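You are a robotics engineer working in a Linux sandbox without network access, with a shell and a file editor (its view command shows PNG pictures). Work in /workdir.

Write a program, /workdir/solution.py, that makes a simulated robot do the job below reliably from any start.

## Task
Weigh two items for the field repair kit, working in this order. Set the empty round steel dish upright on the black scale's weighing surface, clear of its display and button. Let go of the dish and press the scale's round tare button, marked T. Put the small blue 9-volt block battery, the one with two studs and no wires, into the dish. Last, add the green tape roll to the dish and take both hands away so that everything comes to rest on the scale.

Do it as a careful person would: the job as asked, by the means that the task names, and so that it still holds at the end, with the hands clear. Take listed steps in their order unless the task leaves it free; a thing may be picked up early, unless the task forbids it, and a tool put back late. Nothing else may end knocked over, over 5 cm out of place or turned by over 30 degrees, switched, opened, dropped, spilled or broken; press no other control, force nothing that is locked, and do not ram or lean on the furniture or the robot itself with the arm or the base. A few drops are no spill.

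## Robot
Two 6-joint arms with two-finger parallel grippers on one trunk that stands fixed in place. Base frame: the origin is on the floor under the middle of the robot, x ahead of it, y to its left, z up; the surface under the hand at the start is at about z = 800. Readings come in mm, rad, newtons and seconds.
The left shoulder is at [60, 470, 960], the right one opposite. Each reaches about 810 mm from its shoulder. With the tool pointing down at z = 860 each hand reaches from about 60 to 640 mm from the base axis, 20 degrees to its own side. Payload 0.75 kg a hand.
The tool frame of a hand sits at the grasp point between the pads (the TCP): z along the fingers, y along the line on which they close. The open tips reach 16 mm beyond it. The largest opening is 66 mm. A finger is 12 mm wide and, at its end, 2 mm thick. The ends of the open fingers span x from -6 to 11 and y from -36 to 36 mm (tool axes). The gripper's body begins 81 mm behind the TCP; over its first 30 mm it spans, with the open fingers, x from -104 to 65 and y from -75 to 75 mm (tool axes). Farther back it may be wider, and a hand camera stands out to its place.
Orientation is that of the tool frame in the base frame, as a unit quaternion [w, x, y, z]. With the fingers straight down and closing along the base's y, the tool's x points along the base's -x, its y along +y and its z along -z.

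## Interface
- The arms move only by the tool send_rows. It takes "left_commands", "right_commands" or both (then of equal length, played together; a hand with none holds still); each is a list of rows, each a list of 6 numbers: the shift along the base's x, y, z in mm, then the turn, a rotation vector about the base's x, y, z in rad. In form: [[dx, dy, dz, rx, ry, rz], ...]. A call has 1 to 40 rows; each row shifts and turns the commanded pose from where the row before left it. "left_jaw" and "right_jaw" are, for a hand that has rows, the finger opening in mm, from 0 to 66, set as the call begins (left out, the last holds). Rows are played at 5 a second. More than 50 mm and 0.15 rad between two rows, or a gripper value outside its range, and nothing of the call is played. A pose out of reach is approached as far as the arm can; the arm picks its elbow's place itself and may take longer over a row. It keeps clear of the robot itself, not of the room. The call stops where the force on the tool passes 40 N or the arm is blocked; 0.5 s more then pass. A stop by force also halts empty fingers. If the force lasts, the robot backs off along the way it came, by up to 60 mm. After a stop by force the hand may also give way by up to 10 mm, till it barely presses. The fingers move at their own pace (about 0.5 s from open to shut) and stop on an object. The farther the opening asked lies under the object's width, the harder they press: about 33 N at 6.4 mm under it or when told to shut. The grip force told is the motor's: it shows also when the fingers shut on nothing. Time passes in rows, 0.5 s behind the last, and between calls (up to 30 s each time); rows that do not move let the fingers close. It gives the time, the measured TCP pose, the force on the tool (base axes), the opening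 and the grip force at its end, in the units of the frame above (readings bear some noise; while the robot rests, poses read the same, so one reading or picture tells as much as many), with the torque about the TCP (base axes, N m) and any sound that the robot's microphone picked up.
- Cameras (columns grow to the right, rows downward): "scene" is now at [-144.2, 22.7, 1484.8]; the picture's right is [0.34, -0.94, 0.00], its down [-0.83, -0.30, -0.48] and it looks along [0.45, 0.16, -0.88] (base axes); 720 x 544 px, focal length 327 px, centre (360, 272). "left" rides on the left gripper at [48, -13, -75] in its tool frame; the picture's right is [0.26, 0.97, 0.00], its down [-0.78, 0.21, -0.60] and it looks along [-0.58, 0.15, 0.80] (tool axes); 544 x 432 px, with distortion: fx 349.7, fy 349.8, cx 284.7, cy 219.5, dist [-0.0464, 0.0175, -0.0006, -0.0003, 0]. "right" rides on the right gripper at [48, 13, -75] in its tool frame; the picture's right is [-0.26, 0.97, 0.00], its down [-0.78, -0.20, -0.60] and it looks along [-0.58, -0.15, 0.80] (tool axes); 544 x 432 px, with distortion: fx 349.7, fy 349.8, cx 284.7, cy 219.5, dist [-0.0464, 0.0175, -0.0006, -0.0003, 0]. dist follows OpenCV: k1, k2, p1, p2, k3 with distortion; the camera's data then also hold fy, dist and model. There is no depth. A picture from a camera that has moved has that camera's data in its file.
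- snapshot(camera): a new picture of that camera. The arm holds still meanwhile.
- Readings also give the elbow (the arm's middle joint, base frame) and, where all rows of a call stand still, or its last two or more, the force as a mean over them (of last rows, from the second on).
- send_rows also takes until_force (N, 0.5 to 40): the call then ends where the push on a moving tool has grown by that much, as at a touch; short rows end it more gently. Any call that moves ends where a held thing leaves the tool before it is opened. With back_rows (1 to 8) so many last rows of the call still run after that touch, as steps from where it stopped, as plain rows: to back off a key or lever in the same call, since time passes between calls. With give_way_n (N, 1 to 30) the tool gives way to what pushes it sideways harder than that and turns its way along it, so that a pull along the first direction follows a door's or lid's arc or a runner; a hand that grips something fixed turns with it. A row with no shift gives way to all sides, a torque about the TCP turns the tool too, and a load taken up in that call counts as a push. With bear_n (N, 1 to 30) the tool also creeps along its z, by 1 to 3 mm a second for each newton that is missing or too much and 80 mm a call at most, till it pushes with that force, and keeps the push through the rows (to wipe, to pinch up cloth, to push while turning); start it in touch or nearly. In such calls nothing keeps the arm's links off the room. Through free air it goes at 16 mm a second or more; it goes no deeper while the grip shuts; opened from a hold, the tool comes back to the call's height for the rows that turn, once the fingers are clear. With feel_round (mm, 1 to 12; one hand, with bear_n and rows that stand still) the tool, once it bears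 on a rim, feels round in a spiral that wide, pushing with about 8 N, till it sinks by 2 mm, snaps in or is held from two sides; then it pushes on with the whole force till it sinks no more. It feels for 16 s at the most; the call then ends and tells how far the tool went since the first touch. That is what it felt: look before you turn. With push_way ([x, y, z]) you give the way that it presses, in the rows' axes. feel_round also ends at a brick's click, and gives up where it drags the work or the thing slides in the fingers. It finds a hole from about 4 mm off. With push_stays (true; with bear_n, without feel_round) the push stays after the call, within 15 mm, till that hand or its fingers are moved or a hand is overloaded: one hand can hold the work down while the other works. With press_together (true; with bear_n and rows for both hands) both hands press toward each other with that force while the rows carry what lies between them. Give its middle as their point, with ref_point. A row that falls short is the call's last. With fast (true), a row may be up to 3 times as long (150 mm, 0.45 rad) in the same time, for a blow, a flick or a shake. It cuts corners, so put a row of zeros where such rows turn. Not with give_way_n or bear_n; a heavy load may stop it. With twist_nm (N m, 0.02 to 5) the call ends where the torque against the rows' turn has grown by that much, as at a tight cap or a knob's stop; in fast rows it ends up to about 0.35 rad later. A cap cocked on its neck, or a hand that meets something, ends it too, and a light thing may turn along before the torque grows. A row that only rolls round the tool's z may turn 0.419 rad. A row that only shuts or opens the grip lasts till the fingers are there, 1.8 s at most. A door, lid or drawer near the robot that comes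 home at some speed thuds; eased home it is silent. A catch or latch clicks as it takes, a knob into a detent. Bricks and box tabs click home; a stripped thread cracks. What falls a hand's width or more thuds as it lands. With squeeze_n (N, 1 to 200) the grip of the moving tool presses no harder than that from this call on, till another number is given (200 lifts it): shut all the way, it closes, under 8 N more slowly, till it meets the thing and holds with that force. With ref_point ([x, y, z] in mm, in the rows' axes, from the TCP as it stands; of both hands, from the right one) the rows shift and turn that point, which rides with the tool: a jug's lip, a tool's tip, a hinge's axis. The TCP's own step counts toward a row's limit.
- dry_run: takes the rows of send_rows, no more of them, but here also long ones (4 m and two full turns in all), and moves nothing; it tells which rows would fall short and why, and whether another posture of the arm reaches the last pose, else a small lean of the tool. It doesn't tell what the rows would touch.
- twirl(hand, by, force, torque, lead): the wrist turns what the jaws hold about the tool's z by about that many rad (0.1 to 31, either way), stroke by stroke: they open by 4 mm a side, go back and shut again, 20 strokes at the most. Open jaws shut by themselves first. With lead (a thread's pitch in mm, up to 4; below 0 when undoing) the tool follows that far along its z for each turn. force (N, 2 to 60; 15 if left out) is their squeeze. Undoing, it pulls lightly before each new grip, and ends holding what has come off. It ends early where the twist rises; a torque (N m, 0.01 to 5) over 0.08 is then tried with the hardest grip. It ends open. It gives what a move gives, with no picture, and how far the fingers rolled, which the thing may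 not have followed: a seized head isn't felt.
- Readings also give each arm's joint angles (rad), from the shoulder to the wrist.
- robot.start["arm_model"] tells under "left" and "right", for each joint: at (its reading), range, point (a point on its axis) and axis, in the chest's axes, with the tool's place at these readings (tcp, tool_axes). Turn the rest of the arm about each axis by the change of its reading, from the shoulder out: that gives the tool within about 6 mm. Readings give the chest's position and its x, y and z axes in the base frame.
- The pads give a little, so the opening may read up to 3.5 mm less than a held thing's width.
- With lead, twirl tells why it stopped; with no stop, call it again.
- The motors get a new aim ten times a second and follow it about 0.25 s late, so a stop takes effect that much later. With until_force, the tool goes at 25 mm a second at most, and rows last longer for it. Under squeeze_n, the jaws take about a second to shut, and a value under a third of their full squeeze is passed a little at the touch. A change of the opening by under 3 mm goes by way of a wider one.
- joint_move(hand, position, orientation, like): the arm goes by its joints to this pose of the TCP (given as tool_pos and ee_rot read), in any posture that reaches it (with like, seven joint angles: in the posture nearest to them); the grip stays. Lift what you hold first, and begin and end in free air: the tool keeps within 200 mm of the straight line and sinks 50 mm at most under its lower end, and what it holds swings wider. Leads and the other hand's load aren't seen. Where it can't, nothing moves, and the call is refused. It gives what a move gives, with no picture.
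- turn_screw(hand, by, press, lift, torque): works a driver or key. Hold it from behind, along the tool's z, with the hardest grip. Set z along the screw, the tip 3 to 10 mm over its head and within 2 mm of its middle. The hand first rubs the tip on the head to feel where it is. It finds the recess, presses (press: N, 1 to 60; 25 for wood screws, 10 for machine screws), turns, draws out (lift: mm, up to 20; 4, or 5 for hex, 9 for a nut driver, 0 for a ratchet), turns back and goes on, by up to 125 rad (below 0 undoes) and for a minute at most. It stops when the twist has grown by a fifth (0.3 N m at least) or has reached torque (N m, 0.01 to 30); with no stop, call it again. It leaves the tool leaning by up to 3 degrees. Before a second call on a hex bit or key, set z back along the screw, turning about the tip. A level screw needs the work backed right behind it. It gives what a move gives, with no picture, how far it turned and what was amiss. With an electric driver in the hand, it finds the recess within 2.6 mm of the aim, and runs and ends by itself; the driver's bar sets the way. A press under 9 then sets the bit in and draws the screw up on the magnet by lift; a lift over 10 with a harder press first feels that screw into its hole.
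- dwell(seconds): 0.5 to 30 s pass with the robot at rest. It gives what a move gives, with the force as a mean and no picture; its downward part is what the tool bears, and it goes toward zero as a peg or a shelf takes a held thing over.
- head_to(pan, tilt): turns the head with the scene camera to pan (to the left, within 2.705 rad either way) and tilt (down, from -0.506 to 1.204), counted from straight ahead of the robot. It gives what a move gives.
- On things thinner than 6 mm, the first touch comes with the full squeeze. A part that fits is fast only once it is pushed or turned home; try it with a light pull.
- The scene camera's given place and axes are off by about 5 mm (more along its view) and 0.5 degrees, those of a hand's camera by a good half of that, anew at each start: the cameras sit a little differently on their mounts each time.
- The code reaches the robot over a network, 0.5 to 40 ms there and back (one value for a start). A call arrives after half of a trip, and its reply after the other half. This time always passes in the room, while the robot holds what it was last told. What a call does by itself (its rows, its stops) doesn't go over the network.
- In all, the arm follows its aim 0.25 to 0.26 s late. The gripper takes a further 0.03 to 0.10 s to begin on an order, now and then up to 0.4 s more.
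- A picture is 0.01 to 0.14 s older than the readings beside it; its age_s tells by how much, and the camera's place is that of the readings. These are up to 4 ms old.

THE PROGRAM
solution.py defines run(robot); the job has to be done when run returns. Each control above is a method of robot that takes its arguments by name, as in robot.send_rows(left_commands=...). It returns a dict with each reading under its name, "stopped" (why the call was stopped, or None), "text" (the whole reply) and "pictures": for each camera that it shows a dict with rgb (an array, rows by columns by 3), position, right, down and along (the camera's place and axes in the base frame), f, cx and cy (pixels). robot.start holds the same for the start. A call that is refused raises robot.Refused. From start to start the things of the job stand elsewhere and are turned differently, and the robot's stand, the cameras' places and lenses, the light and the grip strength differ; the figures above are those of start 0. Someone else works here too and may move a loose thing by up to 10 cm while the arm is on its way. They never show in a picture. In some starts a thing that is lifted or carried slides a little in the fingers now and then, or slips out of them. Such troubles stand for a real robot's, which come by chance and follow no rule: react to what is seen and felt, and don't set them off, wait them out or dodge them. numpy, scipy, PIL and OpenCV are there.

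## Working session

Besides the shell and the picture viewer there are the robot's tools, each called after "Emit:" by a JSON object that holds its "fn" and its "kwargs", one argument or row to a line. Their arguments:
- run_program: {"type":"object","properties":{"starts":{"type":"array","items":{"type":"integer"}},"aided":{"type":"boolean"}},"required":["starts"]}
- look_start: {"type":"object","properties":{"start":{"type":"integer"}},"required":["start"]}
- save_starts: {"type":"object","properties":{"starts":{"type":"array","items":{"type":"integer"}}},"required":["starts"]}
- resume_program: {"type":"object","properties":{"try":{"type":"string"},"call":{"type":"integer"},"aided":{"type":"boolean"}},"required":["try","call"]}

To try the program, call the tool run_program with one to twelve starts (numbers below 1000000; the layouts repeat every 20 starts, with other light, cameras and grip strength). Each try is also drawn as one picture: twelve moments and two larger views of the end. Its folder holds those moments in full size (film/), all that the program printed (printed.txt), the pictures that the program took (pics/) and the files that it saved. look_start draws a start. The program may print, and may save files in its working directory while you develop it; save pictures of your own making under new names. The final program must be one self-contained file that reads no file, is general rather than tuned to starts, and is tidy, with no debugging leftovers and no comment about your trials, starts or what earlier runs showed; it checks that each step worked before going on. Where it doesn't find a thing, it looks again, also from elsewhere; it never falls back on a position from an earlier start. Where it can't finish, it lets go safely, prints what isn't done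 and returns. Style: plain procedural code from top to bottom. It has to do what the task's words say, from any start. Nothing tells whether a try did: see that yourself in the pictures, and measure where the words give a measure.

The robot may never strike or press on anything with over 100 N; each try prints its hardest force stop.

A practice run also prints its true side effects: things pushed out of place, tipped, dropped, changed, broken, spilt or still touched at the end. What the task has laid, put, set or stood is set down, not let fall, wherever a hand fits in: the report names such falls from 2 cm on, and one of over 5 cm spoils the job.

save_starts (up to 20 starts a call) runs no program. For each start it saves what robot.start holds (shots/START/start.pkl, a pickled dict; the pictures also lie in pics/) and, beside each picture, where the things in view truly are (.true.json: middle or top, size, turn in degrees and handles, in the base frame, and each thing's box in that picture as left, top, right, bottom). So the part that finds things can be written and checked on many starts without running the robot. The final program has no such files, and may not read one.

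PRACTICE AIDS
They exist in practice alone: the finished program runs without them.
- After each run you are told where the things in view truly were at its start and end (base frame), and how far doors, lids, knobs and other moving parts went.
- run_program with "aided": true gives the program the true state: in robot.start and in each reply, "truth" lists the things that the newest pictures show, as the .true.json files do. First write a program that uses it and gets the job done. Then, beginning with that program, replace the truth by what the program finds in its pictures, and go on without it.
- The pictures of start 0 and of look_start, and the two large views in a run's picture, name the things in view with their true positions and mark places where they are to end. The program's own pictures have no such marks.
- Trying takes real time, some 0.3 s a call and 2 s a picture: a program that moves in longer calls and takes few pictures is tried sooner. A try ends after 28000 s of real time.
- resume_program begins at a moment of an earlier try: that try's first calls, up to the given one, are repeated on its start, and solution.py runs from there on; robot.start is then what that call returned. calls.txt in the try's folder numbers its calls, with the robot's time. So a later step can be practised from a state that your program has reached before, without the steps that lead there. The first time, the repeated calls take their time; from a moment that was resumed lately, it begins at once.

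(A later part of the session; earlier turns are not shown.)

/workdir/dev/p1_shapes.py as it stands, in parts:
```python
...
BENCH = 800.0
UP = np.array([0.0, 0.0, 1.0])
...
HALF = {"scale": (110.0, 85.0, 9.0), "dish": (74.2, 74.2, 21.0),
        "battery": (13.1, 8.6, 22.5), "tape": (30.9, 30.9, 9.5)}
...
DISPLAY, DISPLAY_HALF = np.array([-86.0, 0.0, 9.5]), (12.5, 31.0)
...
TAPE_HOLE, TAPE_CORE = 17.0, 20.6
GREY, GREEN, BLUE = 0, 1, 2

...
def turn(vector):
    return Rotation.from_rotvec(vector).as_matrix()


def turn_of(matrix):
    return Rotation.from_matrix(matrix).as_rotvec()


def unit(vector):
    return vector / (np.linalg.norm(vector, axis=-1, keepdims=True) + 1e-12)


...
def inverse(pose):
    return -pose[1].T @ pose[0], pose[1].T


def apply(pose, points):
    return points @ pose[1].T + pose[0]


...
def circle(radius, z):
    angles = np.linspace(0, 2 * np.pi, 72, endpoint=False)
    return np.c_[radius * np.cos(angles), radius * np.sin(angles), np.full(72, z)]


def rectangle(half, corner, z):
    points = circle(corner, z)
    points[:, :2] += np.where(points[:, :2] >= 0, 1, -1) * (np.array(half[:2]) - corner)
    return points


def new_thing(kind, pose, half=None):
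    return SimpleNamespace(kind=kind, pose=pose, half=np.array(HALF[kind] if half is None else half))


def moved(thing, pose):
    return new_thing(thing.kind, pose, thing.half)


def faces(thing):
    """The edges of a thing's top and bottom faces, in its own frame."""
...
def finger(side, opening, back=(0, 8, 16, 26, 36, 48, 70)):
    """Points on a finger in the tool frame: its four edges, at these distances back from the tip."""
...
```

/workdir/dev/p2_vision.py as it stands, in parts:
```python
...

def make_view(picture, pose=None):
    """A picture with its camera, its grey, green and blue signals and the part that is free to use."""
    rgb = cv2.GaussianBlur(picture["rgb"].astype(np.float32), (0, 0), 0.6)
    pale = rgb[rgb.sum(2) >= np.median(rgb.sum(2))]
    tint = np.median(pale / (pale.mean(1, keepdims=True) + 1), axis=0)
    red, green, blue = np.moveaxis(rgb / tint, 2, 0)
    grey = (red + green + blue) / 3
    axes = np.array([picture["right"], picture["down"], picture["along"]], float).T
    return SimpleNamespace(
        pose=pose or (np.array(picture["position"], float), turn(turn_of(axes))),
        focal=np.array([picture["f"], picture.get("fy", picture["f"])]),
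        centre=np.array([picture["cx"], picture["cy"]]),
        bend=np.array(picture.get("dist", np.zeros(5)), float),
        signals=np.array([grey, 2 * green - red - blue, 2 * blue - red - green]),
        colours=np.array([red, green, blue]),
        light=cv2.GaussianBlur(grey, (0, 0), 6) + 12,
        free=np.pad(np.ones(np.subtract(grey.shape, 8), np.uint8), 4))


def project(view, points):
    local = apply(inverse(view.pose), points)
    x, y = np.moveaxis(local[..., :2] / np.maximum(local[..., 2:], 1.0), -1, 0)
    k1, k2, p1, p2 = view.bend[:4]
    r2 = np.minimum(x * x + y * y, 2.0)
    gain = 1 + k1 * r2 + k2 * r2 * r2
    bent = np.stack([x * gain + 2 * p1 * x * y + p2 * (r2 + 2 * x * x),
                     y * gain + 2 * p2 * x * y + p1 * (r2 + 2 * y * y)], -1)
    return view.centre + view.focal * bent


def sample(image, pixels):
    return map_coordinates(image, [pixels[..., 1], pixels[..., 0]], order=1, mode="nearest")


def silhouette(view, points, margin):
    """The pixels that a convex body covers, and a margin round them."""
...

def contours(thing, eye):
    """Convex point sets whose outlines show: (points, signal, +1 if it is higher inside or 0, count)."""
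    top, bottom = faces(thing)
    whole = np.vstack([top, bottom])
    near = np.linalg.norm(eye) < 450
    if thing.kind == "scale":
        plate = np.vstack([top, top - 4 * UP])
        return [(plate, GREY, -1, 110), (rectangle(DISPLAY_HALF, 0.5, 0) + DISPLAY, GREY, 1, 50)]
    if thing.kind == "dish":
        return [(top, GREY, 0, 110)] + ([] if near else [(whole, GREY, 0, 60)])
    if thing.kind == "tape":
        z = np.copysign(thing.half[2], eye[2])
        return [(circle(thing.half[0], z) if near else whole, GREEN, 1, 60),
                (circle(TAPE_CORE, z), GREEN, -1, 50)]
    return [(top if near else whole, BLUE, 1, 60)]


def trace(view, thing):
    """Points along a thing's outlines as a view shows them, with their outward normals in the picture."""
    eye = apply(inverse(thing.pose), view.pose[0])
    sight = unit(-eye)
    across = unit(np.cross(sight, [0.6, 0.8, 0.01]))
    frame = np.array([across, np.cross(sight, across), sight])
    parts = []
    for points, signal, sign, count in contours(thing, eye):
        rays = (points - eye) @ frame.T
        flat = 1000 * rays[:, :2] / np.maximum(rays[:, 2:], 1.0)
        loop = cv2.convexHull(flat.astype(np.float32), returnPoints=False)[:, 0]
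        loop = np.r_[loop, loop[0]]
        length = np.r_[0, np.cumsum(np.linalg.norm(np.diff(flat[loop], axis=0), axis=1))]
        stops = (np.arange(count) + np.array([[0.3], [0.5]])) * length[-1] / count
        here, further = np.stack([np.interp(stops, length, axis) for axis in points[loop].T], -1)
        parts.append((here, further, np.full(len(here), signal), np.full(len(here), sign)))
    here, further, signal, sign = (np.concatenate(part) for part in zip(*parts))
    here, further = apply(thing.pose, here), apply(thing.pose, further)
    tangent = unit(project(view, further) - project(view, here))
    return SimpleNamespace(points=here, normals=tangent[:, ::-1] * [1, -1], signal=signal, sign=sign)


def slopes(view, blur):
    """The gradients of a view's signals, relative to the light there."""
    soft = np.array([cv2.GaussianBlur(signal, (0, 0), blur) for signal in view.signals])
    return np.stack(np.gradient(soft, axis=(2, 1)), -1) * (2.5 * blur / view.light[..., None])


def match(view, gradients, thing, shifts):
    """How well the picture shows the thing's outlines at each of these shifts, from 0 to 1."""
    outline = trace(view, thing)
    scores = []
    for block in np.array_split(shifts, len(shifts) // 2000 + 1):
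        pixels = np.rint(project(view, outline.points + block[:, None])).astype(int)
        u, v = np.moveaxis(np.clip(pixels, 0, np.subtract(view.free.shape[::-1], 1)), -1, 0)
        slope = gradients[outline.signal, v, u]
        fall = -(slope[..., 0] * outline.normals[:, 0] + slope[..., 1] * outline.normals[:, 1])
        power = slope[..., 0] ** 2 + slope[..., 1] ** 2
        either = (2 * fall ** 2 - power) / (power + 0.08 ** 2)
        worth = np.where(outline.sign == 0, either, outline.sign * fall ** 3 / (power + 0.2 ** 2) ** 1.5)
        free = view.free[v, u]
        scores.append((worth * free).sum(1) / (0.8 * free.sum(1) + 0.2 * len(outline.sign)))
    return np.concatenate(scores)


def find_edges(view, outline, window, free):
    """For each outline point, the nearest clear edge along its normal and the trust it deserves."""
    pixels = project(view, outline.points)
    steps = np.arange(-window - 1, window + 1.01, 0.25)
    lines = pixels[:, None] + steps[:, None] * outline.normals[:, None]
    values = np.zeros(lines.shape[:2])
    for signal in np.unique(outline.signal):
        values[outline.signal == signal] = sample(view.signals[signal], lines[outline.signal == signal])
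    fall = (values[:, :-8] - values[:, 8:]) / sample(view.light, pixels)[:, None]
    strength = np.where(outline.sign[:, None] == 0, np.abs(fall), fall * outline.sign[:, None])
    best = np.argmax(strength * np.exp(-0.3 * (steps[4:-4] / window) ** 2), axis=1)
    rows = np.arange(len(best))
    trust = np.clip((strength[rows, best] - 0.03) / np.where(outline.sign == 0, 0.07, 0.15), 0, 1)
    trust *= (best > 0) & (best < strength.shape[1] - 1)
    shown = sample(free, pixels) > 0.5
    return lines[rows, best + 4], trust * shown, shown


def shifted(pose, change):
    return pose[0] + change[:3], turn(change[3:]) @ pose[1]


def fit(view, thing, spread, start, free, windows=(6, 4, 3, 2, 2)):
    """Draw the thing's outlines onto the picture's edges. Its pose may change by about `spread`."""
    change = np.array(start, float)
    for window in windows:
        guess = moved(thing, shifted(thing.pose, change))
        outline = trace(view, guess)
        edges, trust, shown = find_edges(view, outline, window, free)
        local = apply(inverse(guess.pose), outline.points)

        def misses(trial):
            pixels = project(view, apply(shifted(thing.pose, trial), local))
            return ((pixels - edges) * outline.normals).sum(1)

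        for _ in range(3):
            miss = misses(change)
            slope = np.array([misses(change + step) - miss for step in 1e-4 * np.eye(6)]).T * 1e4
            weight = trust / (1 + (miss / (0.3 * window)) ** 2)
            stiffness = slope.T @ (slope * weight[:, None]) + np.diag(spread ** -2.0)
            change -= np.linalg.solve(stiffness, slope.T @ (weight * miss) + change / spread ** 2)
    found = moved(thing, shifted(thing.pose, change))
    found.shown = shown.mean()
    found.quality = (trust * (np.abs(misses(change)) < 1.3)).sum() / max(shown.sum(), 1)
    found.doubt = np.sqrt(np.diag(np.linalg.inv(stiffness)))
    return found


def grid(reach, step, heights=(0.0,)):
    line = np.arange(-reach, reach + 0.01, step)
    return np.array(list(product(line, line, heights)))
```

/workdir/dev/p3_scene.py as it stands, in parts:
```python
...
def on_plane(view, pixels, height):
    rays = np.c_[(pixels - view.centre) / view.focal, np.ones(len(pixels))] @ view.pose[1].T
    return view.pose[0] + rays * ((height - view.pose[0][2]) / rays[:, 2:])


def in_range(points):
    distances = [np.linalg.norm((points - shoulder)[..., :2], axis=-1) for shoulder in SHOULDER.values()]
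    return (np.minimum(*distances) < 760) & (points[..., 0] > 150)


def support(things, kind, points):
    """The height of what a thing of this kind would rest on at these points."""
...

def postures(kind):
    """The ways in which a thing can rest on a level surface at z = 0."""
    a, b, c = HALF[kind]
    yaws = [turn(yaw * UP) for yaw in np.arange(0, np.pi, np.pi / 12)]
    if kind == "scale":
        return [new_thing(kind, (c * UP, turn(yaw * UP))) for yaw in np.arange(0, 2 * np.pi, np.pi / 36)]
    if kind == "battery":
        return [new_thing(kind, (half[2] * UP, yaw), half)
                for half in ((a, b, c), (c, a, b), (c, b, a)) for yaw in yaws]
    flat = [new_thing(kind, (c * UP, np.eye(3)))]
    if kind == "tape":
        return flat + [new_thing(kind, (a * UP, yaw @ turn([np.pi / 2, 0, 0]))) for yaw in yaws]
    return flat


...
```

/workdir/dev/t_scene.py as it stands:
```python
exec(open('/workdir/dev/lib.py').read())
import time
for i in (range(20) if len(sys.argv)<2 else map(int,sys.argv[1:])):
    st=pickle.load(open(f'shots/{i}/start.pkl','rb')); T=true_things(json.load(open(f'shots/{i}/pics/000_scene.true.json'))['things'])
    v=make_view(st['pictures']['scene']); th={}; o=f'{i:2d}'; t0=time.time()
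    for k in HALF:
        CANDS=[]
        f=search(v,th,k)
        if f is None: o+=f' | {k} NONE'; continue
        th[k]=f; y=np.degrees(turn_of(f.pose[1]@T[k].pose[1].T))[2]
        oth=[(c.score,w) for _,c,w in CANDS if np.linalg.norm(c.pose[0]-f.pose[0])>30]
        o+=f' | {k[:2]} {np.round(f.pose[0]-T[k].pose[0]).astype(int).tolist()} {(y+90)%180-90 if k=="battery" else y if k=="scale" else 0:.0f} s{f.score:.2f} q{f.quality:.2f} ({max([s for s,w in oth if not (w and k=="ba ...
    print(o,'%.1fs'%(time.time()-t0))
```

View /tmp/a.png

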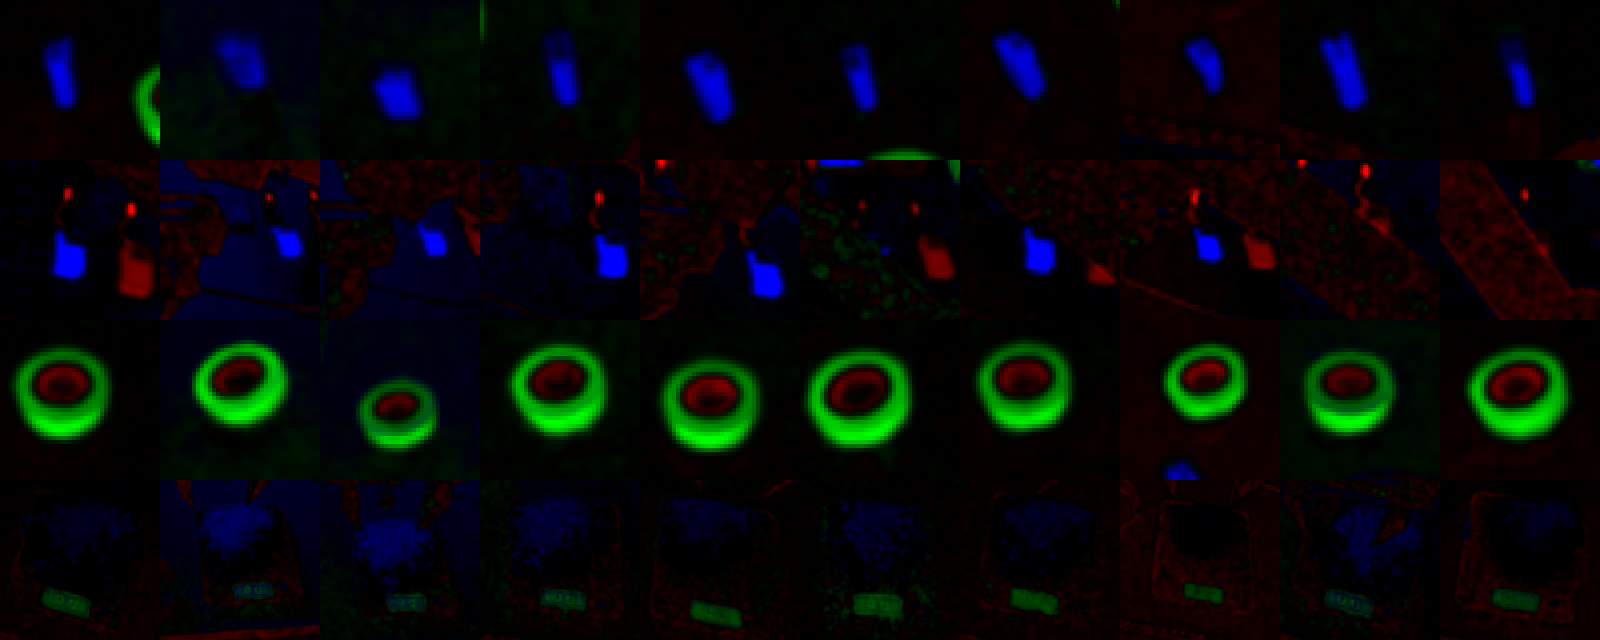

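```bash
cd /workdir; python3 - <<'EOF'
s=open('dev/p1_shapes.py').read()
s=s.replace('GREY, GREEN, BLUE = 0, 1, 2','GREY, GREEN, BLUE, GREEN_HUE, BLUE_HUE, RED_HUE = range(6)')
open('dev/p1_shapes.py','w').write(s)
s=open('dev/p2_vision.py').read()
a=s.index('def make_view'); b=s.index('def project')
s=s[:a]+'''def make_view(picture):
    """A picture with its camera, its signals (GREY to RED_HUE) and the part that is free to use."""
    rgb = cv2.GaussianBlur(picture["rgb"].astype(np.float32), (0, 0), 0.6)
    pale = rgb[rgb.sum(2) >= np.median(rgb.sum(2))]
    tint = np.median((pale + 1) / (pale.mean(1, keepdims=True) + 1), axis=0)
    red, green, blue = np.moveaxis(rgb / tint, 2, 0)
    grey = (red + green + blue) / 3
    light = cv2.GaussianBlur(grey, (0, 0), 6) + 12
    hues = np.array([(green - np.maximum(red, blue)) / (green + 10),
                     np.minimum(blue - red, 4 * (green - red)) / (blue + 10) * 0.6,
                     (red - np.maximum(green, blue)) / (red + 20)]).clip(0, 0.25) * 4
    axes = np.array([picture["right"], picture["down"], picture["along"]], float).T
    return SimpleNamespace(
        pose=(np.array(picture["position"], float), turn(turn_of(axes))),
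        focal=np.array([picture["f"], picture.get("fy", picture["f"])]),
        centre=np.array([picture["cx"], picture["cy"]]),
        bend=np.array(picture.get("dist", np.zeros(5)), float),
        signals=np.array([grey, 2 * green - red - blue, 2 * blue - red - green, *(hues * light)]),
        light=light,
        free=np.pad(np.ones(np.subtract(grey.shape, 8), np.uint8), 4))


'''+s[b:]
a=s.index('def contours'); b=s.index('def trace')
s=s[:a]+'''def contours(thing, eye):
    """Convex point sets whose outlines show: (points, signal, sign of its fall outward or 0, count)."""
    top, bottom = faces(thing)
    whole = np.vstack([top, bottom])
    near = np.linalg.norm(eye) < 450
    if thing.kind == "scale":
        plate = np.vstack([top, top - 4 * UP])
        return [(plate, GREY, -1, 110), (rectangle(DISPLAY_HALF, 0.5, 0) + DISPLAY, GREY, 1, 50)]
    if thing.kind == "dish":
        return [(top, GREY, 0, 140)] if near else [(top, GREY, 0, 50), (whole, GREY, 0, 30)]
    if thing.kind == "tape":
        z = np.copysign(thing.half[2], eye[2])
        outer, signal = (circle(thing.half[0], z), GREEN) if near else (whole, GREEN_HUE)
        return [(outer, signal, 1, 60), (circle(TAPE_CORE, z), signal, -1, 50)]
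    return [(top, BLUE, 1, 60)] if near else [(whole, BLUE_HUE, 1, 40)]


'''+s[b:]
s=s.replace('''def match(view, gradients, thing, shifts):
    """How well the picture shows the thing's outlines at each of these shifts, from 0 to 1."""
    outline = trace(view, thing)
''','''def match(view, gradients, outline, shifts):
    """How well the picture shows an outline at each of these shifts, 1 at best."""
''')
s=s.replace('''def fit(view, thing, spread, start, free, windows=(6, 4, 3, 2, 2)):
    """Draw the thing's outlines onto the picture's edges. Its pose may change by about `spread`."""
    change = np.array(start, float)
    for window in windows:
        guess = moved(thing, shifted(thing.pose, change))
        outline = trace(view, guess)
        edges, trust, shown = find_edges(view, outline, window, free)
        local = apply(inverse(guess.pose), outline.points)

        def misses(trial):
            pixels = project(view, apply(shifted(thing.pose, trial), local))''','''def fit(view, trace_at, pose, spread, start, windows):
    """Draw an outline onto the picture's edges. Its pose may change by about `spread`."""
    change, spread = np.r_[start, 0.0, 0.0, 0.0], np.array(spread, float)
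    for window in windows:
        outline = trace_at(shifted(pose, change))
        edges, trust, shown = find_edges(view, outline, window)
        local = apply(inverse(shifted(pose, change)), outline.points)

        def misses(trial):
            pixels = project(view, apply(shifted(pose, trial), local))''')
a=s.index('    found = moved(thing, shifted(thing.pose, change))'); b=s.index('def grid')
s=s[:a]+'''    quality = (trust * (np.abs(misses(change)) < 1.3)).sum() / max(shown.sum(), 1)
    return SimpleNamespace(pose=shifted(pose, change), shown=shown.mean(), quality=quality)


'''+s[b:]
s=s.replace('def find_edges(view, outline, window, free):','def find_edges(view, outline, window):').replace('sample(free, pixels)','sample(view.free, pixels)')
s+='''def sight(view, guesses, shifts, spread, blur=2.5, windows=(6, 4, 3, 2, 2)):
    """The guess that the picture shows best at one of these shifts, fitted to the picture."""
    gradients = slopes(view, blur)
    scores = np.array([match(view, gradients, trace(view, guess), shifts) for guess in guesses])
    which, where = np.unravel_index(scores.argmax(), scores.shape)
    guess = guesses[which]
    result = fit(view, lambda pose: trace(view, moved(guess, pose)), guess.pose, spread, shifts[where], windows)
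    seen = moved(guess, result.pose)
    seen.guess, seen.score, seen.shown, seen.quality = guess, scores.max(), result.shown, result.quality
    return seen


def trace_fingers(view, tool, opening):
    """The outlines of the two fingertips, as their own hand's camera sees them."""
    points, normals = [], []
    for side in (-1, 1):
        edges = finger(side, opening, np.linspace(0, 30, 16))
        middle = project(view, apply(tool, edges[:, 8].mean(0)))
        for line in (edges[0, 1:], edges[3, 1:], np.linspace(edges[0, 0], edges[2, 0], 12)[2:-2]):
            pixels = project(view, apply(tool, line))
            normal = unit(pixels[-1] - pixels[0])[::-1] * [1, -1]
            normals += [normal * np.sign(normal @ (pixels[0] - middle))] * len(line)
            points += list(apply(tool, line))
    return SimpleNamespace(points=np.array(points), normals=np.array(normals),
                           signal=np.full(len(points), GREY), sign=np.full(len(points), -1))


def has_wires(view, thing):
    """Whether a red lead ends near a thing, as it does at the battery packs."""
    around = silhouette(view, thing.pose[0] + circle(115, -thing.half[2]), 0) & view.free
    return (view.signals[RED_HUE] > 0.85 * view.light)[around > 0].sum() >= 2


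def glyph_count(view, scale):
    """How many characters the scale's display shows ("0 g" has two), or None if it is hidden."""
    depth, width = np.subtract(DISPLAY_HALF, 1.5)
    x, y = np.meshgrid(np.arange(-depth, depth, 0.25), np.arange(-width, width, 0.25), indexing="ij")
    pixels = project(view, apply(scale.pose, DISPLAY + np.stack([x, y, 0 * x], -1)))
    if sample(view.free, pixels).mean() < 0.97:
        return None
    grey = sample(view.signals[GREY], pixels)
    ink = grey < (np.percentile(grey, 70) + np.percentile(grey, 2)) / 2
    _, _, stats, _ = cv2.connectedComponentsWithStats((ink.sum(0) > 3).astype(np.uint8)[None])
    return int((stats[1:, cv2.CC_STAT_WIDTH] > 6).sum())


'''
open('dev/p2_vision.py','w').write(s)
s=open('dev/p3_scene.py').read()
a=s.index('def postures(')
s=s[:a]+'''def postures(things, kind, place):
    """The ways in which a thing can rest at this place."""
    a, b, c = HALF[kind]
    yaws = [turn(yaw * UP) for yaw in np.arange(0, np.pi, np.pi / 12)]
    foot = np.r_[place[:2], support(things, kind, place[None])]
    if kind == "battery":
        return [new_thing(kind, (foot + half[2] * UP, yaw), half)
                for half in ((a, b, c), (c, a, b), (c, b, a)) for yaw in yaws]
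    flat = [new_thing(kind, (foot + c * UP, np.eye(3)))]
    if kind == "tape":
        return flat + [new_thing(kind, (foot + a * UP, yaw @ turn([np.pi / 2, 0, 0]))) for yaw in yaws]
    return flat


def ring_places(view, things):
    """The few places where the picture looks most like the dish."""
    places = grid(1200, 5)
    places = places[in_range(places)]
    places[:, 2] = support(things, "dish", places) + HALF["dish"][2]
    middle = places.mean(0)
    scores = match(view, slopes(view, 1.2), trace(view, new_thing("dish", (middle, np.eye(3)))), places - middle)
    peaks = []
    for _ in range(5):
        peaks.append(places[scores.argmax()])
        scores[np.linalg.norm(places - peaks[-1], axis=1) < 25] = -1
    return peaks


def patch_places(view, things, kind):
    """The places of patches that could be the scale's display, the battery or the tape."""
    if kind == "scale":
        grey = view.signals[GREY]
        ground = cv2.morphologyEx(grey, cv2.MORPH_OPEN, np.ones((17, 17), np.uint8))
        mask = (grey > 2 * ground + 10) & (ground < 0.4 * np.percentile(grey, 80))
        core, sizes = mask, (500, 2500)
    else:
        hue = view.signals[BLUE_HUE if kind == "battery" else GREEN_HUE] / view.light
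        mask = cv2.morphologyEx((hue > 0.48).astype(np.uint8), cv2.MORPH_CLOSE, np.ones((5, 5), np.uint8))
        core, sizes = hue > 0.66, (100, 3200) if kind == "battery" else (200, 5000)
    count, labels, stats, middles = cv2.connectedComponentsWithStats(mask.astype(np.uint8))
    cored = np.bincount(labels[core], minlength=count) > 2
    places = on_plane(view, middles, BENCH + 18)
    places = on_plane(view, middles, support(things, kind, on_plane(view, middles, BENCH + 30))[:, None] + 18)
    depths = apply(inverse(view.pose), places)[:, 2]
    areas = stats[:, cv2.CC_STAT_AREA] * (depths / view.focal[0]) ** 2
    return places[cored & in_range(places) & (depths > 0) & (areas > sizes[0]) & (areas < sizes[1])]


def search(view, things, kind):
    """The best match for a thing in a picture of the scene camera, or None."""
    least, reach = {"scale": (0.55, 9), "dish": (0.66, 9), "battery": (0.3, 18), "tape": (0.3, 21)}[kind]
    anchor = things.get(kind, things.get("dish"))
    best, best_merit = None, -1.0
    for place in ring_places(view, things) if kind == "dish" else patch_places(view, things, kind):
        if kind == "scale":
            turns = [turn(yaw * UP) for yaw in np.arange(0, 2 * np.pi, np.pi / 36)]
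            guesses = [new_thing(kind, (place - axes @ DISPLAY, axes)) for axes in turns]
        else:
            guesses = postures(things, kind, place)
        seen = sight(view, guesses, grid(reach, 2.25), (20, 20, 1e-3, 1e-5, 1e-5, 0.1), 1.2, (2, 2, 2))
        merit = seen.score
        if kind in ("battery", "tape") and anchor:
            merit -= np.linalg.norm(seen.pose[0] - anchor.pose[0]) / 1500
        if kind == "battery" and has_wires(view, seen):
            merit -= 0.4
        CANDS.append((kind,seen,merit))
        if seen.score > least and merit > best_merit:
            best, best_merit = seen, merit
    return best


'''
s=s.replace("    places = on_plane(view, middles, BENCH + 18)\n","")
open('dev/p3_scene.py','w').write(s)
s=open('dev/t_scene.py').read()
s=s.replace("oth=[(c.score,w) for _,c,w in CANDS if np.linalg.norm(c.pose[0]-f.pose[0])>30]","oth=[w for _,c,w in CANDS if np.linalg.norm(c.pose[0]-f.pose[0])>30]; m=[w for _,c,w in CANDS if c is f][0]")
s=s.replace('q{f.quality:.2f} ({max([s for s,w in oth if not (w and k=="battery")]+[0]):.2f})','({m:.2f}/{max(oth+[-1]):.2f})')
open('dev/t_scene.py','w').write(s)
EOF
python3 dev/t_scene.py
```

```text
 0 | sc [2, 9, -1] 0 s0.74 (0.74/0.28) | di [3, 10, 0] 0 s0.84 (0.84/0.60) | ba [14, 20, -9] 11 s0.60 (0.43/-0.10) | ta [3, 12, 0] 0 s0.79 (0.68/-0.31) 8.9s
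 1 | sc [12, -11, 0] -1 s0.73 (0.73/0.48) | di [15, -5, 0] 0 s0.85 (0.85/0.60) | ba [17, -1, 0] -30 s0.53 (0.42/-0.07) | ta [16, 0, 0] 0 s0.87 (0.66/-0.25) 8.9s
 2 | sc [-13, 0, -1] 0 s0.72 (0.72/0.42) | di [-15, -1, 0] 0 s0.80 (0.80/0.69) | ba [-10, 2, 0] -24 s0.61 (0.46/0.38) | ta [-15, -1, 0] 0 s0.66 (0.56/-0.34) 8.9s
 3 | sc [2, 8, 0] 0 s0.73 (0.73/0.31) | di [4, 11, 0] 0 s0.85 (0.85/0.63) | ba [5, 14, 0] -5 s0.69 (0.50/0.12) | ta [3, 13, 0] 0 s0.80 (0.65/-0.34) 11.7s
 4 | sc [9, -4, 0] 0 s0.75 (0.75/0.31) | di [10, 0, 0] 0 s0.83 (0.83/0.55) | ba [11, 1, 0] 2 s0.57 (0.46/-0.12) | ta [9, 2, 0] 0 s0.84 (0.67/-0.34) 10.0s
 5 | sc [-7, 7, -1] -0 s0.69 (0.69/0.42) | di [-6, 5, 0] 0 s0.82 (0.82/0.57) | ba [-4, 4, 0] -13 s0.64 (0.44/0.30) | ta [-6, 4, 0] 0 s0.77 (0.62/-0.35) 12.9s
 6 | sc [9, 7, -1] -0 s0.70 (0.70/0.32) | di [12, 7, 0] 0 s0.85 (0.85/0.55) | ba [14, 10, 0] 2 s0.58 (0.51/-1.00) | ta [14, 10, 0] 0 s0.78 (0.63/-0.35) 8.8s
 7 | sc [1, 2, -1] 0 s0.70 (0.70/0.48) | di [1, -2, 0] 0 s0.84 (0.84/0.52) | ba [7, 0, 0] -13 s0.52 (0.43/-0.02) | ta [2, -2, 0] 0 s0.81 (0.70/-0.41) 8.1s
 8 | sc [-1, 6, -1] 0 s0.71 (0.71/0.50) | di [0, 9, 0] 0 s0.82 (0.82/0.60) | ba [10, 19, -9] 10 s0.59 (0.43/-1.00) | ta [-2, 12, 0] 0 s0.85 (0.72/-0.32) 7.2s
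 9 | sc [12, -2, -1] -0 s0.73 (0.73/0.48) | di [13, -2, 0] 0 s0.82 (0.82/0.59) | ba [15, -1, 0] -11 s0.53 (0.44/-0.03) | ta [14, -2, 0] 0 s0.85 (0.70/-0.37) 7.9s
10 | sc [6, 1, 0] -0 s0.77 (0.77/0.42) | di [8, 4, 0] 0 s0.86 (0.86/0.62) | ba [7, 6, 0] 6 s0.70 (0.57/0.27) | ta [6, 8, 0] 0 s0.86 (0.68/-0.35) 9.6s
11 | sc [2, -1, -1] 0 s0.73 (0.73/0.33) | di [1, 0, 0] 0 s0.83 (0.83/0.66) | ba [2, 1, 0] 11 s0.64 (0.53/0.29) | ta [0, 1, 0] 0 s0.82 (0.63/-0.39) 8.9s
12 | sc [6, 5, 0] 0 s0.72 (0.72/0.36) | di [8, 9, 0] 0 s0.84 (0.84/0.65) | ba [11, 17, 0] -7 s0.65 (0.48/0.33) | ta [10, 14, 0] 0 s0.78 (0.64/-0.36) 7.5s
13 | sc [3, -4, -1] -0 s0.75 (0.75/0.37) | di [6, -4, 0] 0 s0.81 (0.81/0.51) | ba [6, -4, 0] 26 s0.66 (0.46/0.32) | ta [6, -5, 0] 0 s0.78 (0.65/-1.00) 11.4s
14 | sc [14, -5, 0] -0 s0.74 (0.74/0.37) | di [19, -2, 0] 0 s0.83 (0.83/0.65) | ba [18, 3, 0] -13 s0.56 (0.36/0.04) | ta [16, 2, 0] 0 s0.82 (0.63/-0.33) 9.1s
15 | sc [4, 8, 0] 0 s0.73 (0.73/0.28) | di [3, 10, 0] 0 s0.84 (0.84/0.64) | ba [-5, 9, 0] -4 s0.68 (0.49/-0.09) | ta [3, 17, 0] 0 s0.84 (0.64/-0.35) 7.7s
16 | sc [1, 5, 0] -0 s0.66 (0.66/0.34) | di [4, 8, 0] 0 s0.85 (0.85/0.65) | ba [4, 12, 0] -2 s0.74 (0.58/-1.00) | ta [5, 10, 0] 0 s0.71 (0.59/-0.36) 12.0s
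17 | sc [9, 2, -1] 0 s0.72 (0.72/0.30) | di [7, 2, 0] 0 s0.80 (0.80/0.56) | ba [10, 5, -9] -7 s0.45 (0.34/-0.69) | ta [6, 3, 0] 0 s0.81 (0.65/-0.31) 11.3s
18 | sc [4, 8, -1] -1 s0.70 (0.70/0.35) | di [7, 8, 0] 0 s0.83 (0.83/0.57) | ba [14, 14, 0] -1 s0.65 (0.45/0.36) | ta [7, 10, 0] 0 s0.80 (0.69/-0.37) 9.7s
19 | sc [-7, 4, -1] 0 s0.65 (0.65/0.33) | di [-59, -16, 0] 0 s0.74 (0.74/0.71) | ba [1, 4, 0] -20 s0.50 (0.42/-1.00) | ta [-5, 1, 0] 0 s0.71 (0.60/-0.35) 10.8s
```

```bash
cd /workdir; ls; ls dev runs; cat dev/p1_shapes.py
```

```text
dev
pics
runs
shots
solution.py
start0
dev:
ba.py
kin.py
lib.py
mont.py
p1_shapes.py
p2_vision.py
p3_scene.py
probe_base.py
t_scene.py

runs:
002_start0
003_start0
"""Weigh a block battery and a tape roll in a steel dish on a tared scale.

The scene camera finds the things, and the hand cameras measure them from close by, by fitting
their known outlines. Each such look also tells how far that hand is from where its motors say.
Lengths are in mm and angles in rad. A pose is a pair (position, rotation matrix).
"""
from itertools import product
from types import SimpleNamespace

import cv2
import numpy as np
from scipy.ndimage import map_coordinates
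from scipy.spatial.transform import Rotation

BENCH = 800.0
UP = np.array([0.0, 0.0, 1.0])
HANDS = ("left", "right")
SHOULDER = {"left": np.array([60.0, 470.0, 960.0]), "right": np.array([60.0, -470.0, 960.0])}
WRIST, TIP, PAD, OPEN = 200.0, 17.6, 2.0, 66.0

# Half sizes, and places in a thing's own frame, which sits at its middle.
HALF = {"scale": (110.0, 85.0, 9.0), "dish": (74.2, 74.2, 21.0),
        "battery": (13.1, 8.6, 22.5), "tape": (30.9, 30.9, 9.5)}
PAN, BUTTON = np.array([18.0, 0.0, 9.0]), np.array([-86.0, -55.0, 12.0])
DISPLAY, DISPLAY_HALF = np.array([-86.0, 0.0, 9.5]), (12.5, 31.0)
DISH_FLOOR, DISH_FOOT, DISH_SHEET = 64.0, 66.0, 2.0
TAPE_HOLE, TAPE_CORE = 17.0, 20.6
GREY, GREEN, BLUE, GREEN_HUE, BLUE_HUE, RED_HUE = range(6)


# ---------------------------------------------------------------- geometry

def turn(vector):
    return Rotation.from_rotvec(vector).as_matrix()


def turn_of(matrix):
    return Rotation.from_matrix(matrix).as_rotvec()


def unit(vector):
    return vector / (np.linalg.norm(vector, axis=-1, keepdims=True) + 1e-12)


def wrap(angle):
    return (angle + np.pi) % (2 * np.pi) - np.pi


def azimuth(vector):
    return np.arctan2(vector[1], vector[0])


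def chain(outer, inner):
    return outer[0] + outer[1] @ inner[0], outer[1] @ inner[1]


def inverse(pose):
    return -pose[1].T @ pose[0], pose[1].T


def apply(pose, points):
    return points @ pose[1].T + pose[0]


def raised(pose, height):
    return pose[0] + height * UP, pose[1]


def circle(radius, z):
    angles = np.linspace(0, 2 * np.pi, 72, endpoint=False)
    return np.c_[radius * np.cos(angles), radius * np.sin(angles), np.full(72, z)]


def rectangle(half, corner, z):
    points = circle(corner, z)
    points[:, :2] += np.where(points[:, :2] >= 0, 1, -1) * (np.array(half[:2]) - corner)
    return points


def new_thing(kind, pose, half=None):
    return SimpleNamespace(kind=kind, pose=pose, half=np.array(HALF[kind] if half is None else half))


def moved(thing, pose):
    return new_thing(thing.kind, pose, thing.half)


def faces(thing):
    """The edges of a thing's top and bottom faces, in its own frame."""
    half = thing.half
    if thing.kind == "dish":
        return circle(half[0], half[2] - 1), circle(DISH_FOOT, 2 - half[2])
    if thing.kind == "tape":
        return circle(half[0], half[2]), circle(half[0], -half[2])
    corner = 20.0 if thing.kind == "scale" else 2.5
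    return rectangle(half, corner, half[2]), rectangle(half, corner, -half[2])


def body(thing):
    return apply(thing.pose, np.vstack(faces(thing)))


def finger(side, opening, back=(0, 8, 16, 26, 36, 48, 70)):
    """Points on a finger in the tool frame: its four edges, at these distances back from the tip."""
    back = np.array(back, float)
    spans = (-2.15 - 0.36 * back, 7.5 + 0.2 * back + 0.4 * np.maximum(back - 36, 0))
    depths = (0.1 * back, 2.7 + 0.433 * np.minimum(back, 52))
    return np.array([np.c_[x, side * (opening / 2 + y), TIP - back] for x, y in product(spans, depths)])
```

```bash
cd /workdir; cat dev/p2_vision.py
```

```text
# ---------------------------------------------------------------- pictures

def make_view(picture):
    """A picture with its camera, its signals (GREY to RED_HUE) and the part that is free to use."""
    rgb = cv2.GaussianBlur(picture["rgb"].astype(np.float32), (0, 0), 0.6)
    pale = rgb[rgb.sum(2) >= np.median(rgb.sum(2))]
    tint = np.median((pale + 1) / (pale.mean(1, keepdims=True) + 1), axis=0)
    red, green, blue = np.moveaxis(rgb / tint, 2, 0)
    grey = (red + green + blue) / 3
    light = cv2.GaussianBlur(grey, (0, 0), 6) + 12
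    hues = np.array([(green - np.maximum(red, blue)) / (green + 10),
                     np.minimum(blue - red, 4 * (green - red)) / (blue + 10) * 0.6,
                     (red - np.maximum(green, blue)) / (red + 20)]).clip(0, 0.25) * 4
    axes = np.array([picture["right"], picture["down"], picture["along"]], float).T
    return SimpleNamespace(
        pose=(np.array(picture["position"], float), turn(turn_of(axes))),
        focal=np.array([picture["f"], picture.get("fy", picture["f"])]),
        centre=np.array([picture["cx"], picture["cy"]]),
        bend=np.array(picture.get("dist", np.zeros(5)), float),
        signals=np.array([grey, 2 * green - red - blue, 2 * blue - red - green, *(hues * light)]),
        light=light,
        free=np.pad(np.ones(np.subtract(grey.shape, 8), np.uint8), 4))


def project(view, points):
    local = apply(inverse(view.pose), points)
    x, y = np.moveaxis(local[..., :2] / np.maximum(local[..., 2:], 1.0), -1, 0)
    k1, k2, p1, p2 = view.bend[:4]
    r2 = np.minimum(x * x + y * y, 2.0)
    gain = 1 + k1 * r2 + k2 * r2 * r2
    bent = np.stack([x * gain + 2 * p1 * x * y + p2 * (r2 + 2 * x * x),
                     y * gain + 2 * p2 * x * y + p1 * (r2 + 2 * y * y)], -1)
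    return view.centre + view.focal * bent


def sample(image, pixels):
    return map_coordinates(image, [pixels[..., 1], pixels[..., 0]], order=1, mode="nearest")


def silhouette(view, points, margin):
    """The pixels that a convex body covers, and a margin round them."""
    ahead = points[apply(inverse(view.pose), points)[:, 2] > 3]
    mask = np.zeros_like(view.free)
    if len(ahead) > 2:
        hull = cv2.convexHull(np.clip(project(view, ahead), -4000, 4000).astype(np.int32))
        cv2.fillConvexPoly(mask, hull, 1)
        cv2.polylines(mask, [hull], True, 1, 2 * margin + 1)
    return mask


def contours(thing, eye):
    """Convex point sets whose outlines show: (points, signal, sign of its fall outward or 0, count)."""
    top, bottom = faces(thing)
    whole = np.vstack([top, bottom])
    near = np.linalg.norm(eye) < 450
    if thing.kind == "scale":
        plate = np.vstack([top, top - 4 * UP])
        return [(plate, GREY, -1, 110), (rectangle(DISPLAY_HALF, 0.5, 0) + DISPLAY, GREY, 1, 50)]
    if thing.kind == "dish":
        return [(top, GREY, 0, 140)] if near else [(top, GREY, 0, 50), (whole, GREY, 0, 30)]
    if thing.kind == "tape":
        z = np.copysign(thing.half[2], eye[2])
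        outer, signal = (circle(thing.half[0], z), GREEN) if near else (whole, GREEN_HUE)
        return [(outer, signal, 1, 60), (circle(TAPE_CORE, z), signal, -1, 50)]
    return [(top, BLUE, 1, 60)] if near else [(whole, BLUE_HUE, 1, 40)]


def trace(view, thing):
    """Points along a thing's outlines as a view shows them, with their outward normals in the picture."""
    eye = apply(inverse(thing.pose), view.pose[0])
    sight = unit(-eye)
    across = unit(np.cross(sight, [0.6, 0.8, 0.01]))
    frame = np.array([across, np.cross(sight, across), sight])
    parts = []
    for points, signal, sign, count in contours(thing, eye):
        rays = (points - eye) @ frame.T
        flat = 1000 * rays[:, :2] / np.maximum(rays[:, 2:], 1.0)
        loop = cv2.convexHull(flat.astype(np.float32), returnPoints=False)[:, 0]
        loop = np.r_[loop, loop[0]]
        length = np.r_[0, np.cumsum(np.linalg.norm(np.diff(flat[loop], axis=0), axis=1))]
        stops = (np.arange(count) + np.array([[0.3], [0.5]])) * length[-1] / count
        here, further = np.stack([np.interp(stops, length, axis) for axis in points[loop].T], -1)
        parts.append((here, further, np.full(len(here), signal), np.full(len(here), sign)))
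    here, further, signal, sign = (np.concatenate(part) for part in zip(*parts))
    here, further = apply(thing.pose, here), apply(thing.pose, further)
    tangent = unit(project(view, further) - project(view, here))
    return SimpleNamespace(points=here, normals=tangent[:, ::-1] * [1, -1], signal=signal, sign=sign)


def slopes(view, blur):
    """The gradients of a view's signals, relative to the light there."""
    soft = np.array([cv2.GaussianBlur(signal, (0, 0), blur) for signal in view.signals])
    return np.stack(np.gradient(soft, axis=(2, 1)), -1) * (2.5 * blur / view.light[..., None])


def match(view, gradients, outline, shifts):
    """How well the picture shows an outline at each of these shifts, 1 at best."""
    scores = []
    for block in np.array_split(shifts, len(shifts) // 2000 + 1):
        pixels = np.rint(project(view, outline.points + block[:, None])).astype(int)
        u, v = np.moveaxis(np.clip(pixels, 0, np.subtract(view.free.shape[::-1], 1)), -1, 0)
        slope = gradients[outline.signal, v, u]
        fall = -(slope[..., 0] * outline.normals[:, 0] + slope[..., 1] * outline.normals[:, 1])
        power = slope[..., 0] ** 2 + slope[..., 1] ** 2
        either = (2 * fall ** 2 - power) / (power + 0.08 ** 2)
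        worth = np.where(outline.sign == 0, either, outline.sign * fall ** 3 / (power + 0.2 ** 2) ** 1.5)
        free = view.free[v, u]
        scores.append((worth * free).sum(1) / (0.8 * free.sum(1) + 0.2 * len(outline.sign)))
    return np.concatenate(scores)


def find_edges(view, outline, window):
    """For each outline point, the nearest clear edge along its normal and the trust it deserves."""
    pixels = project(view, outline.points)
    steps = np.arange(-window - 1, window + 1.01, 0.25)
    lines = pixels[:, None] + steps[:, None] * outline.normals[:, None]
    values = np.zeros(lines.shape[:2])
    for signal in np.unique(outline.signal):
        values[outline.signal == signal] = sample(view.signals[signal], lines[outline.signal == signal])
    fall = (values[:, :-8] - values[:, 8:]) / sample(view.light, pixels)[:, None]
    strength = np.where(outline.sign[:, None] == 0, np.abs(fall), fall * outline.sign[:, None])
    best = np.argmax(strength * np.exp(-0.3 * (steps[4:-4] / window) ** 2), axis=1)
    rows = np.arange(len(best))
    trust = np.clip((strength[rows, best] - 0.03) / np.where(outline.sign == 0, 0.07, 0.15), 0, 1)
    trust *= (best > 0) & (best < strength.shape[1] - 1)
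    shown = sample(view.free, pixels) > 0.5
    return lines[rows, best + 4], trust * shown, shown


def shifted(pose, change):
    return pose[0] + change[:3], turn(change[3:]) @ pose[1]


def fit(view, trace_at, pose, spread, start, windows):
    """Draw an outline onto the picture's edges. Its pose may change by about `spread`."""
    change, spread = np.r_[start, 0.0, 0.0, 0.0], np.array(spread, float)
    for window in windows:
        outline = trace_at(shifted(pose, change))
        edges, trust, shown = find_edges(view, outline, window)
        local = apply(inverse(shifted(pose, change)), outline.points)

        def misses(trial):
            pixels = project(view, apply(shifted(pose, trial), local))
            return ((pixels - edges) * outline.normals).sum(1)

        for _ in range(3):
            miss = misses(change)
            slope = np.array([misses(change + step) - miss for step in 1e-4 * np.eye(6)]).T * 1e4
            weight = trust / (1 + (miss / (0.3 * window)) ** 2)
            stiffness = slope.T @ (slope * weight[:, None]) + np.diag(spread ** -2.0)
            change -= np.linalg.solve(stiffness, slope.T @ (weight * miss) + change / spread ** 2)
    quality = (trust * (np.abs(misses(change)) < 1.3)).sum() / max(shown.sum(), 1)
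    return SimpleNamespace(pose=shifted(pose, change), shown=shown.mean(), quality=quality)


def grid(reach, step, heights=(0.0,)):
    line = np.arange(-reach, reach + 0.01, step)
    return np.array(list(product(line, line, heights)))


def sight(view, guesses, shifts, spread, blur=2.5, windows=(6, 4, 3, 2, 2)):
    """The guess that the picture shows best at one of these shifts, fitted to the picture."""
    gradients = slopes(view, blur)
    scores = np.array([match(view, gradients, trace(view, guess), shifts) for guess in guesses])
    which, where = np.unravel_index(scores.argmax(), scores.shape)
    guess = guesses[which]
    result = fit(view, lambda pose: trace(view, moved(guess, pose)), guess.pose, spread, shifts[where], windows)
    seen = moved(guess, result.pose)
    seen.guess, seen.score, seen.shown, seen.quality = guess, scores.max(), result.shown, result.quality
    return seen


def trace_fingers(view, tool, opening):
    """The outlines of the two fingertips, as their own hand's camera sees them."""
    points, normals = [], []
    for side in (-1, 1):
        edges = finger(side, opening, np.linspace(0, 30, 16))
        middle = project(view, apply(tool, edges[:, 8].mean(0)))
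        for line in (edges[0, 1:], edges[3, 1:], np.linspace(edges[0, 0], edges[2, 0], 12)[2:-2]):
            pixels = project(view, apply(tool, line))
            normal = unit(pixels[-1] - pixels[0])[::-1] * [1, -1]
            normals += [normal * np.sign(normal @ (pixels[0] - middle))] * len(line)
            points += list(apply(tool, line))
    return SimpleNamespace(points=np.array(points), normals=np.array(normals),
                           signal=np.full(len(points), GREY), sign=np.full(len(points), -1))


def has_wires(view, thing):
    """Whether a red lead ends near a thing, as it does at the battery packs."""
    around = silhouette(view, thing.pose[0] + circle(115, -thing.half[2]), 0) & view.free
    return (view.signals[RED_HUE] > 0.85 * view.light)[around > 0].sum() >= 2


def glyph_count(view, scale):
    """How many characters the scale's display shows ("0 g" has two), or None if it is hidden."""
    depth, width = np.subtract(DISPLAY_HALF, 1.5)
    x, y = np.meshgrid(np.arange(-depth, depth, 0.25), np.arange(-width, width, 0.25), indexing="ij")
    pixels = project(view, apply(scale.pose, DISPLAY + np.stack([x, y, 0 * x], -1)))
    if sample(view.free, pixels).mean() < 0.97:
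        return None
    grey = sample(view.signals[GREY], pixels)
    ink = grey < (np.percentile(grey, 70) + np.percentile(grey, 2)) / 2
    _, _, stats, _ = cv2.connectedComponentsWithStats((ink.sum(0) > 3).astype(np.uint8)[None])
    return int((stats[1:, cv2.CC_STAT_WIDTH] > 6).sum())
```

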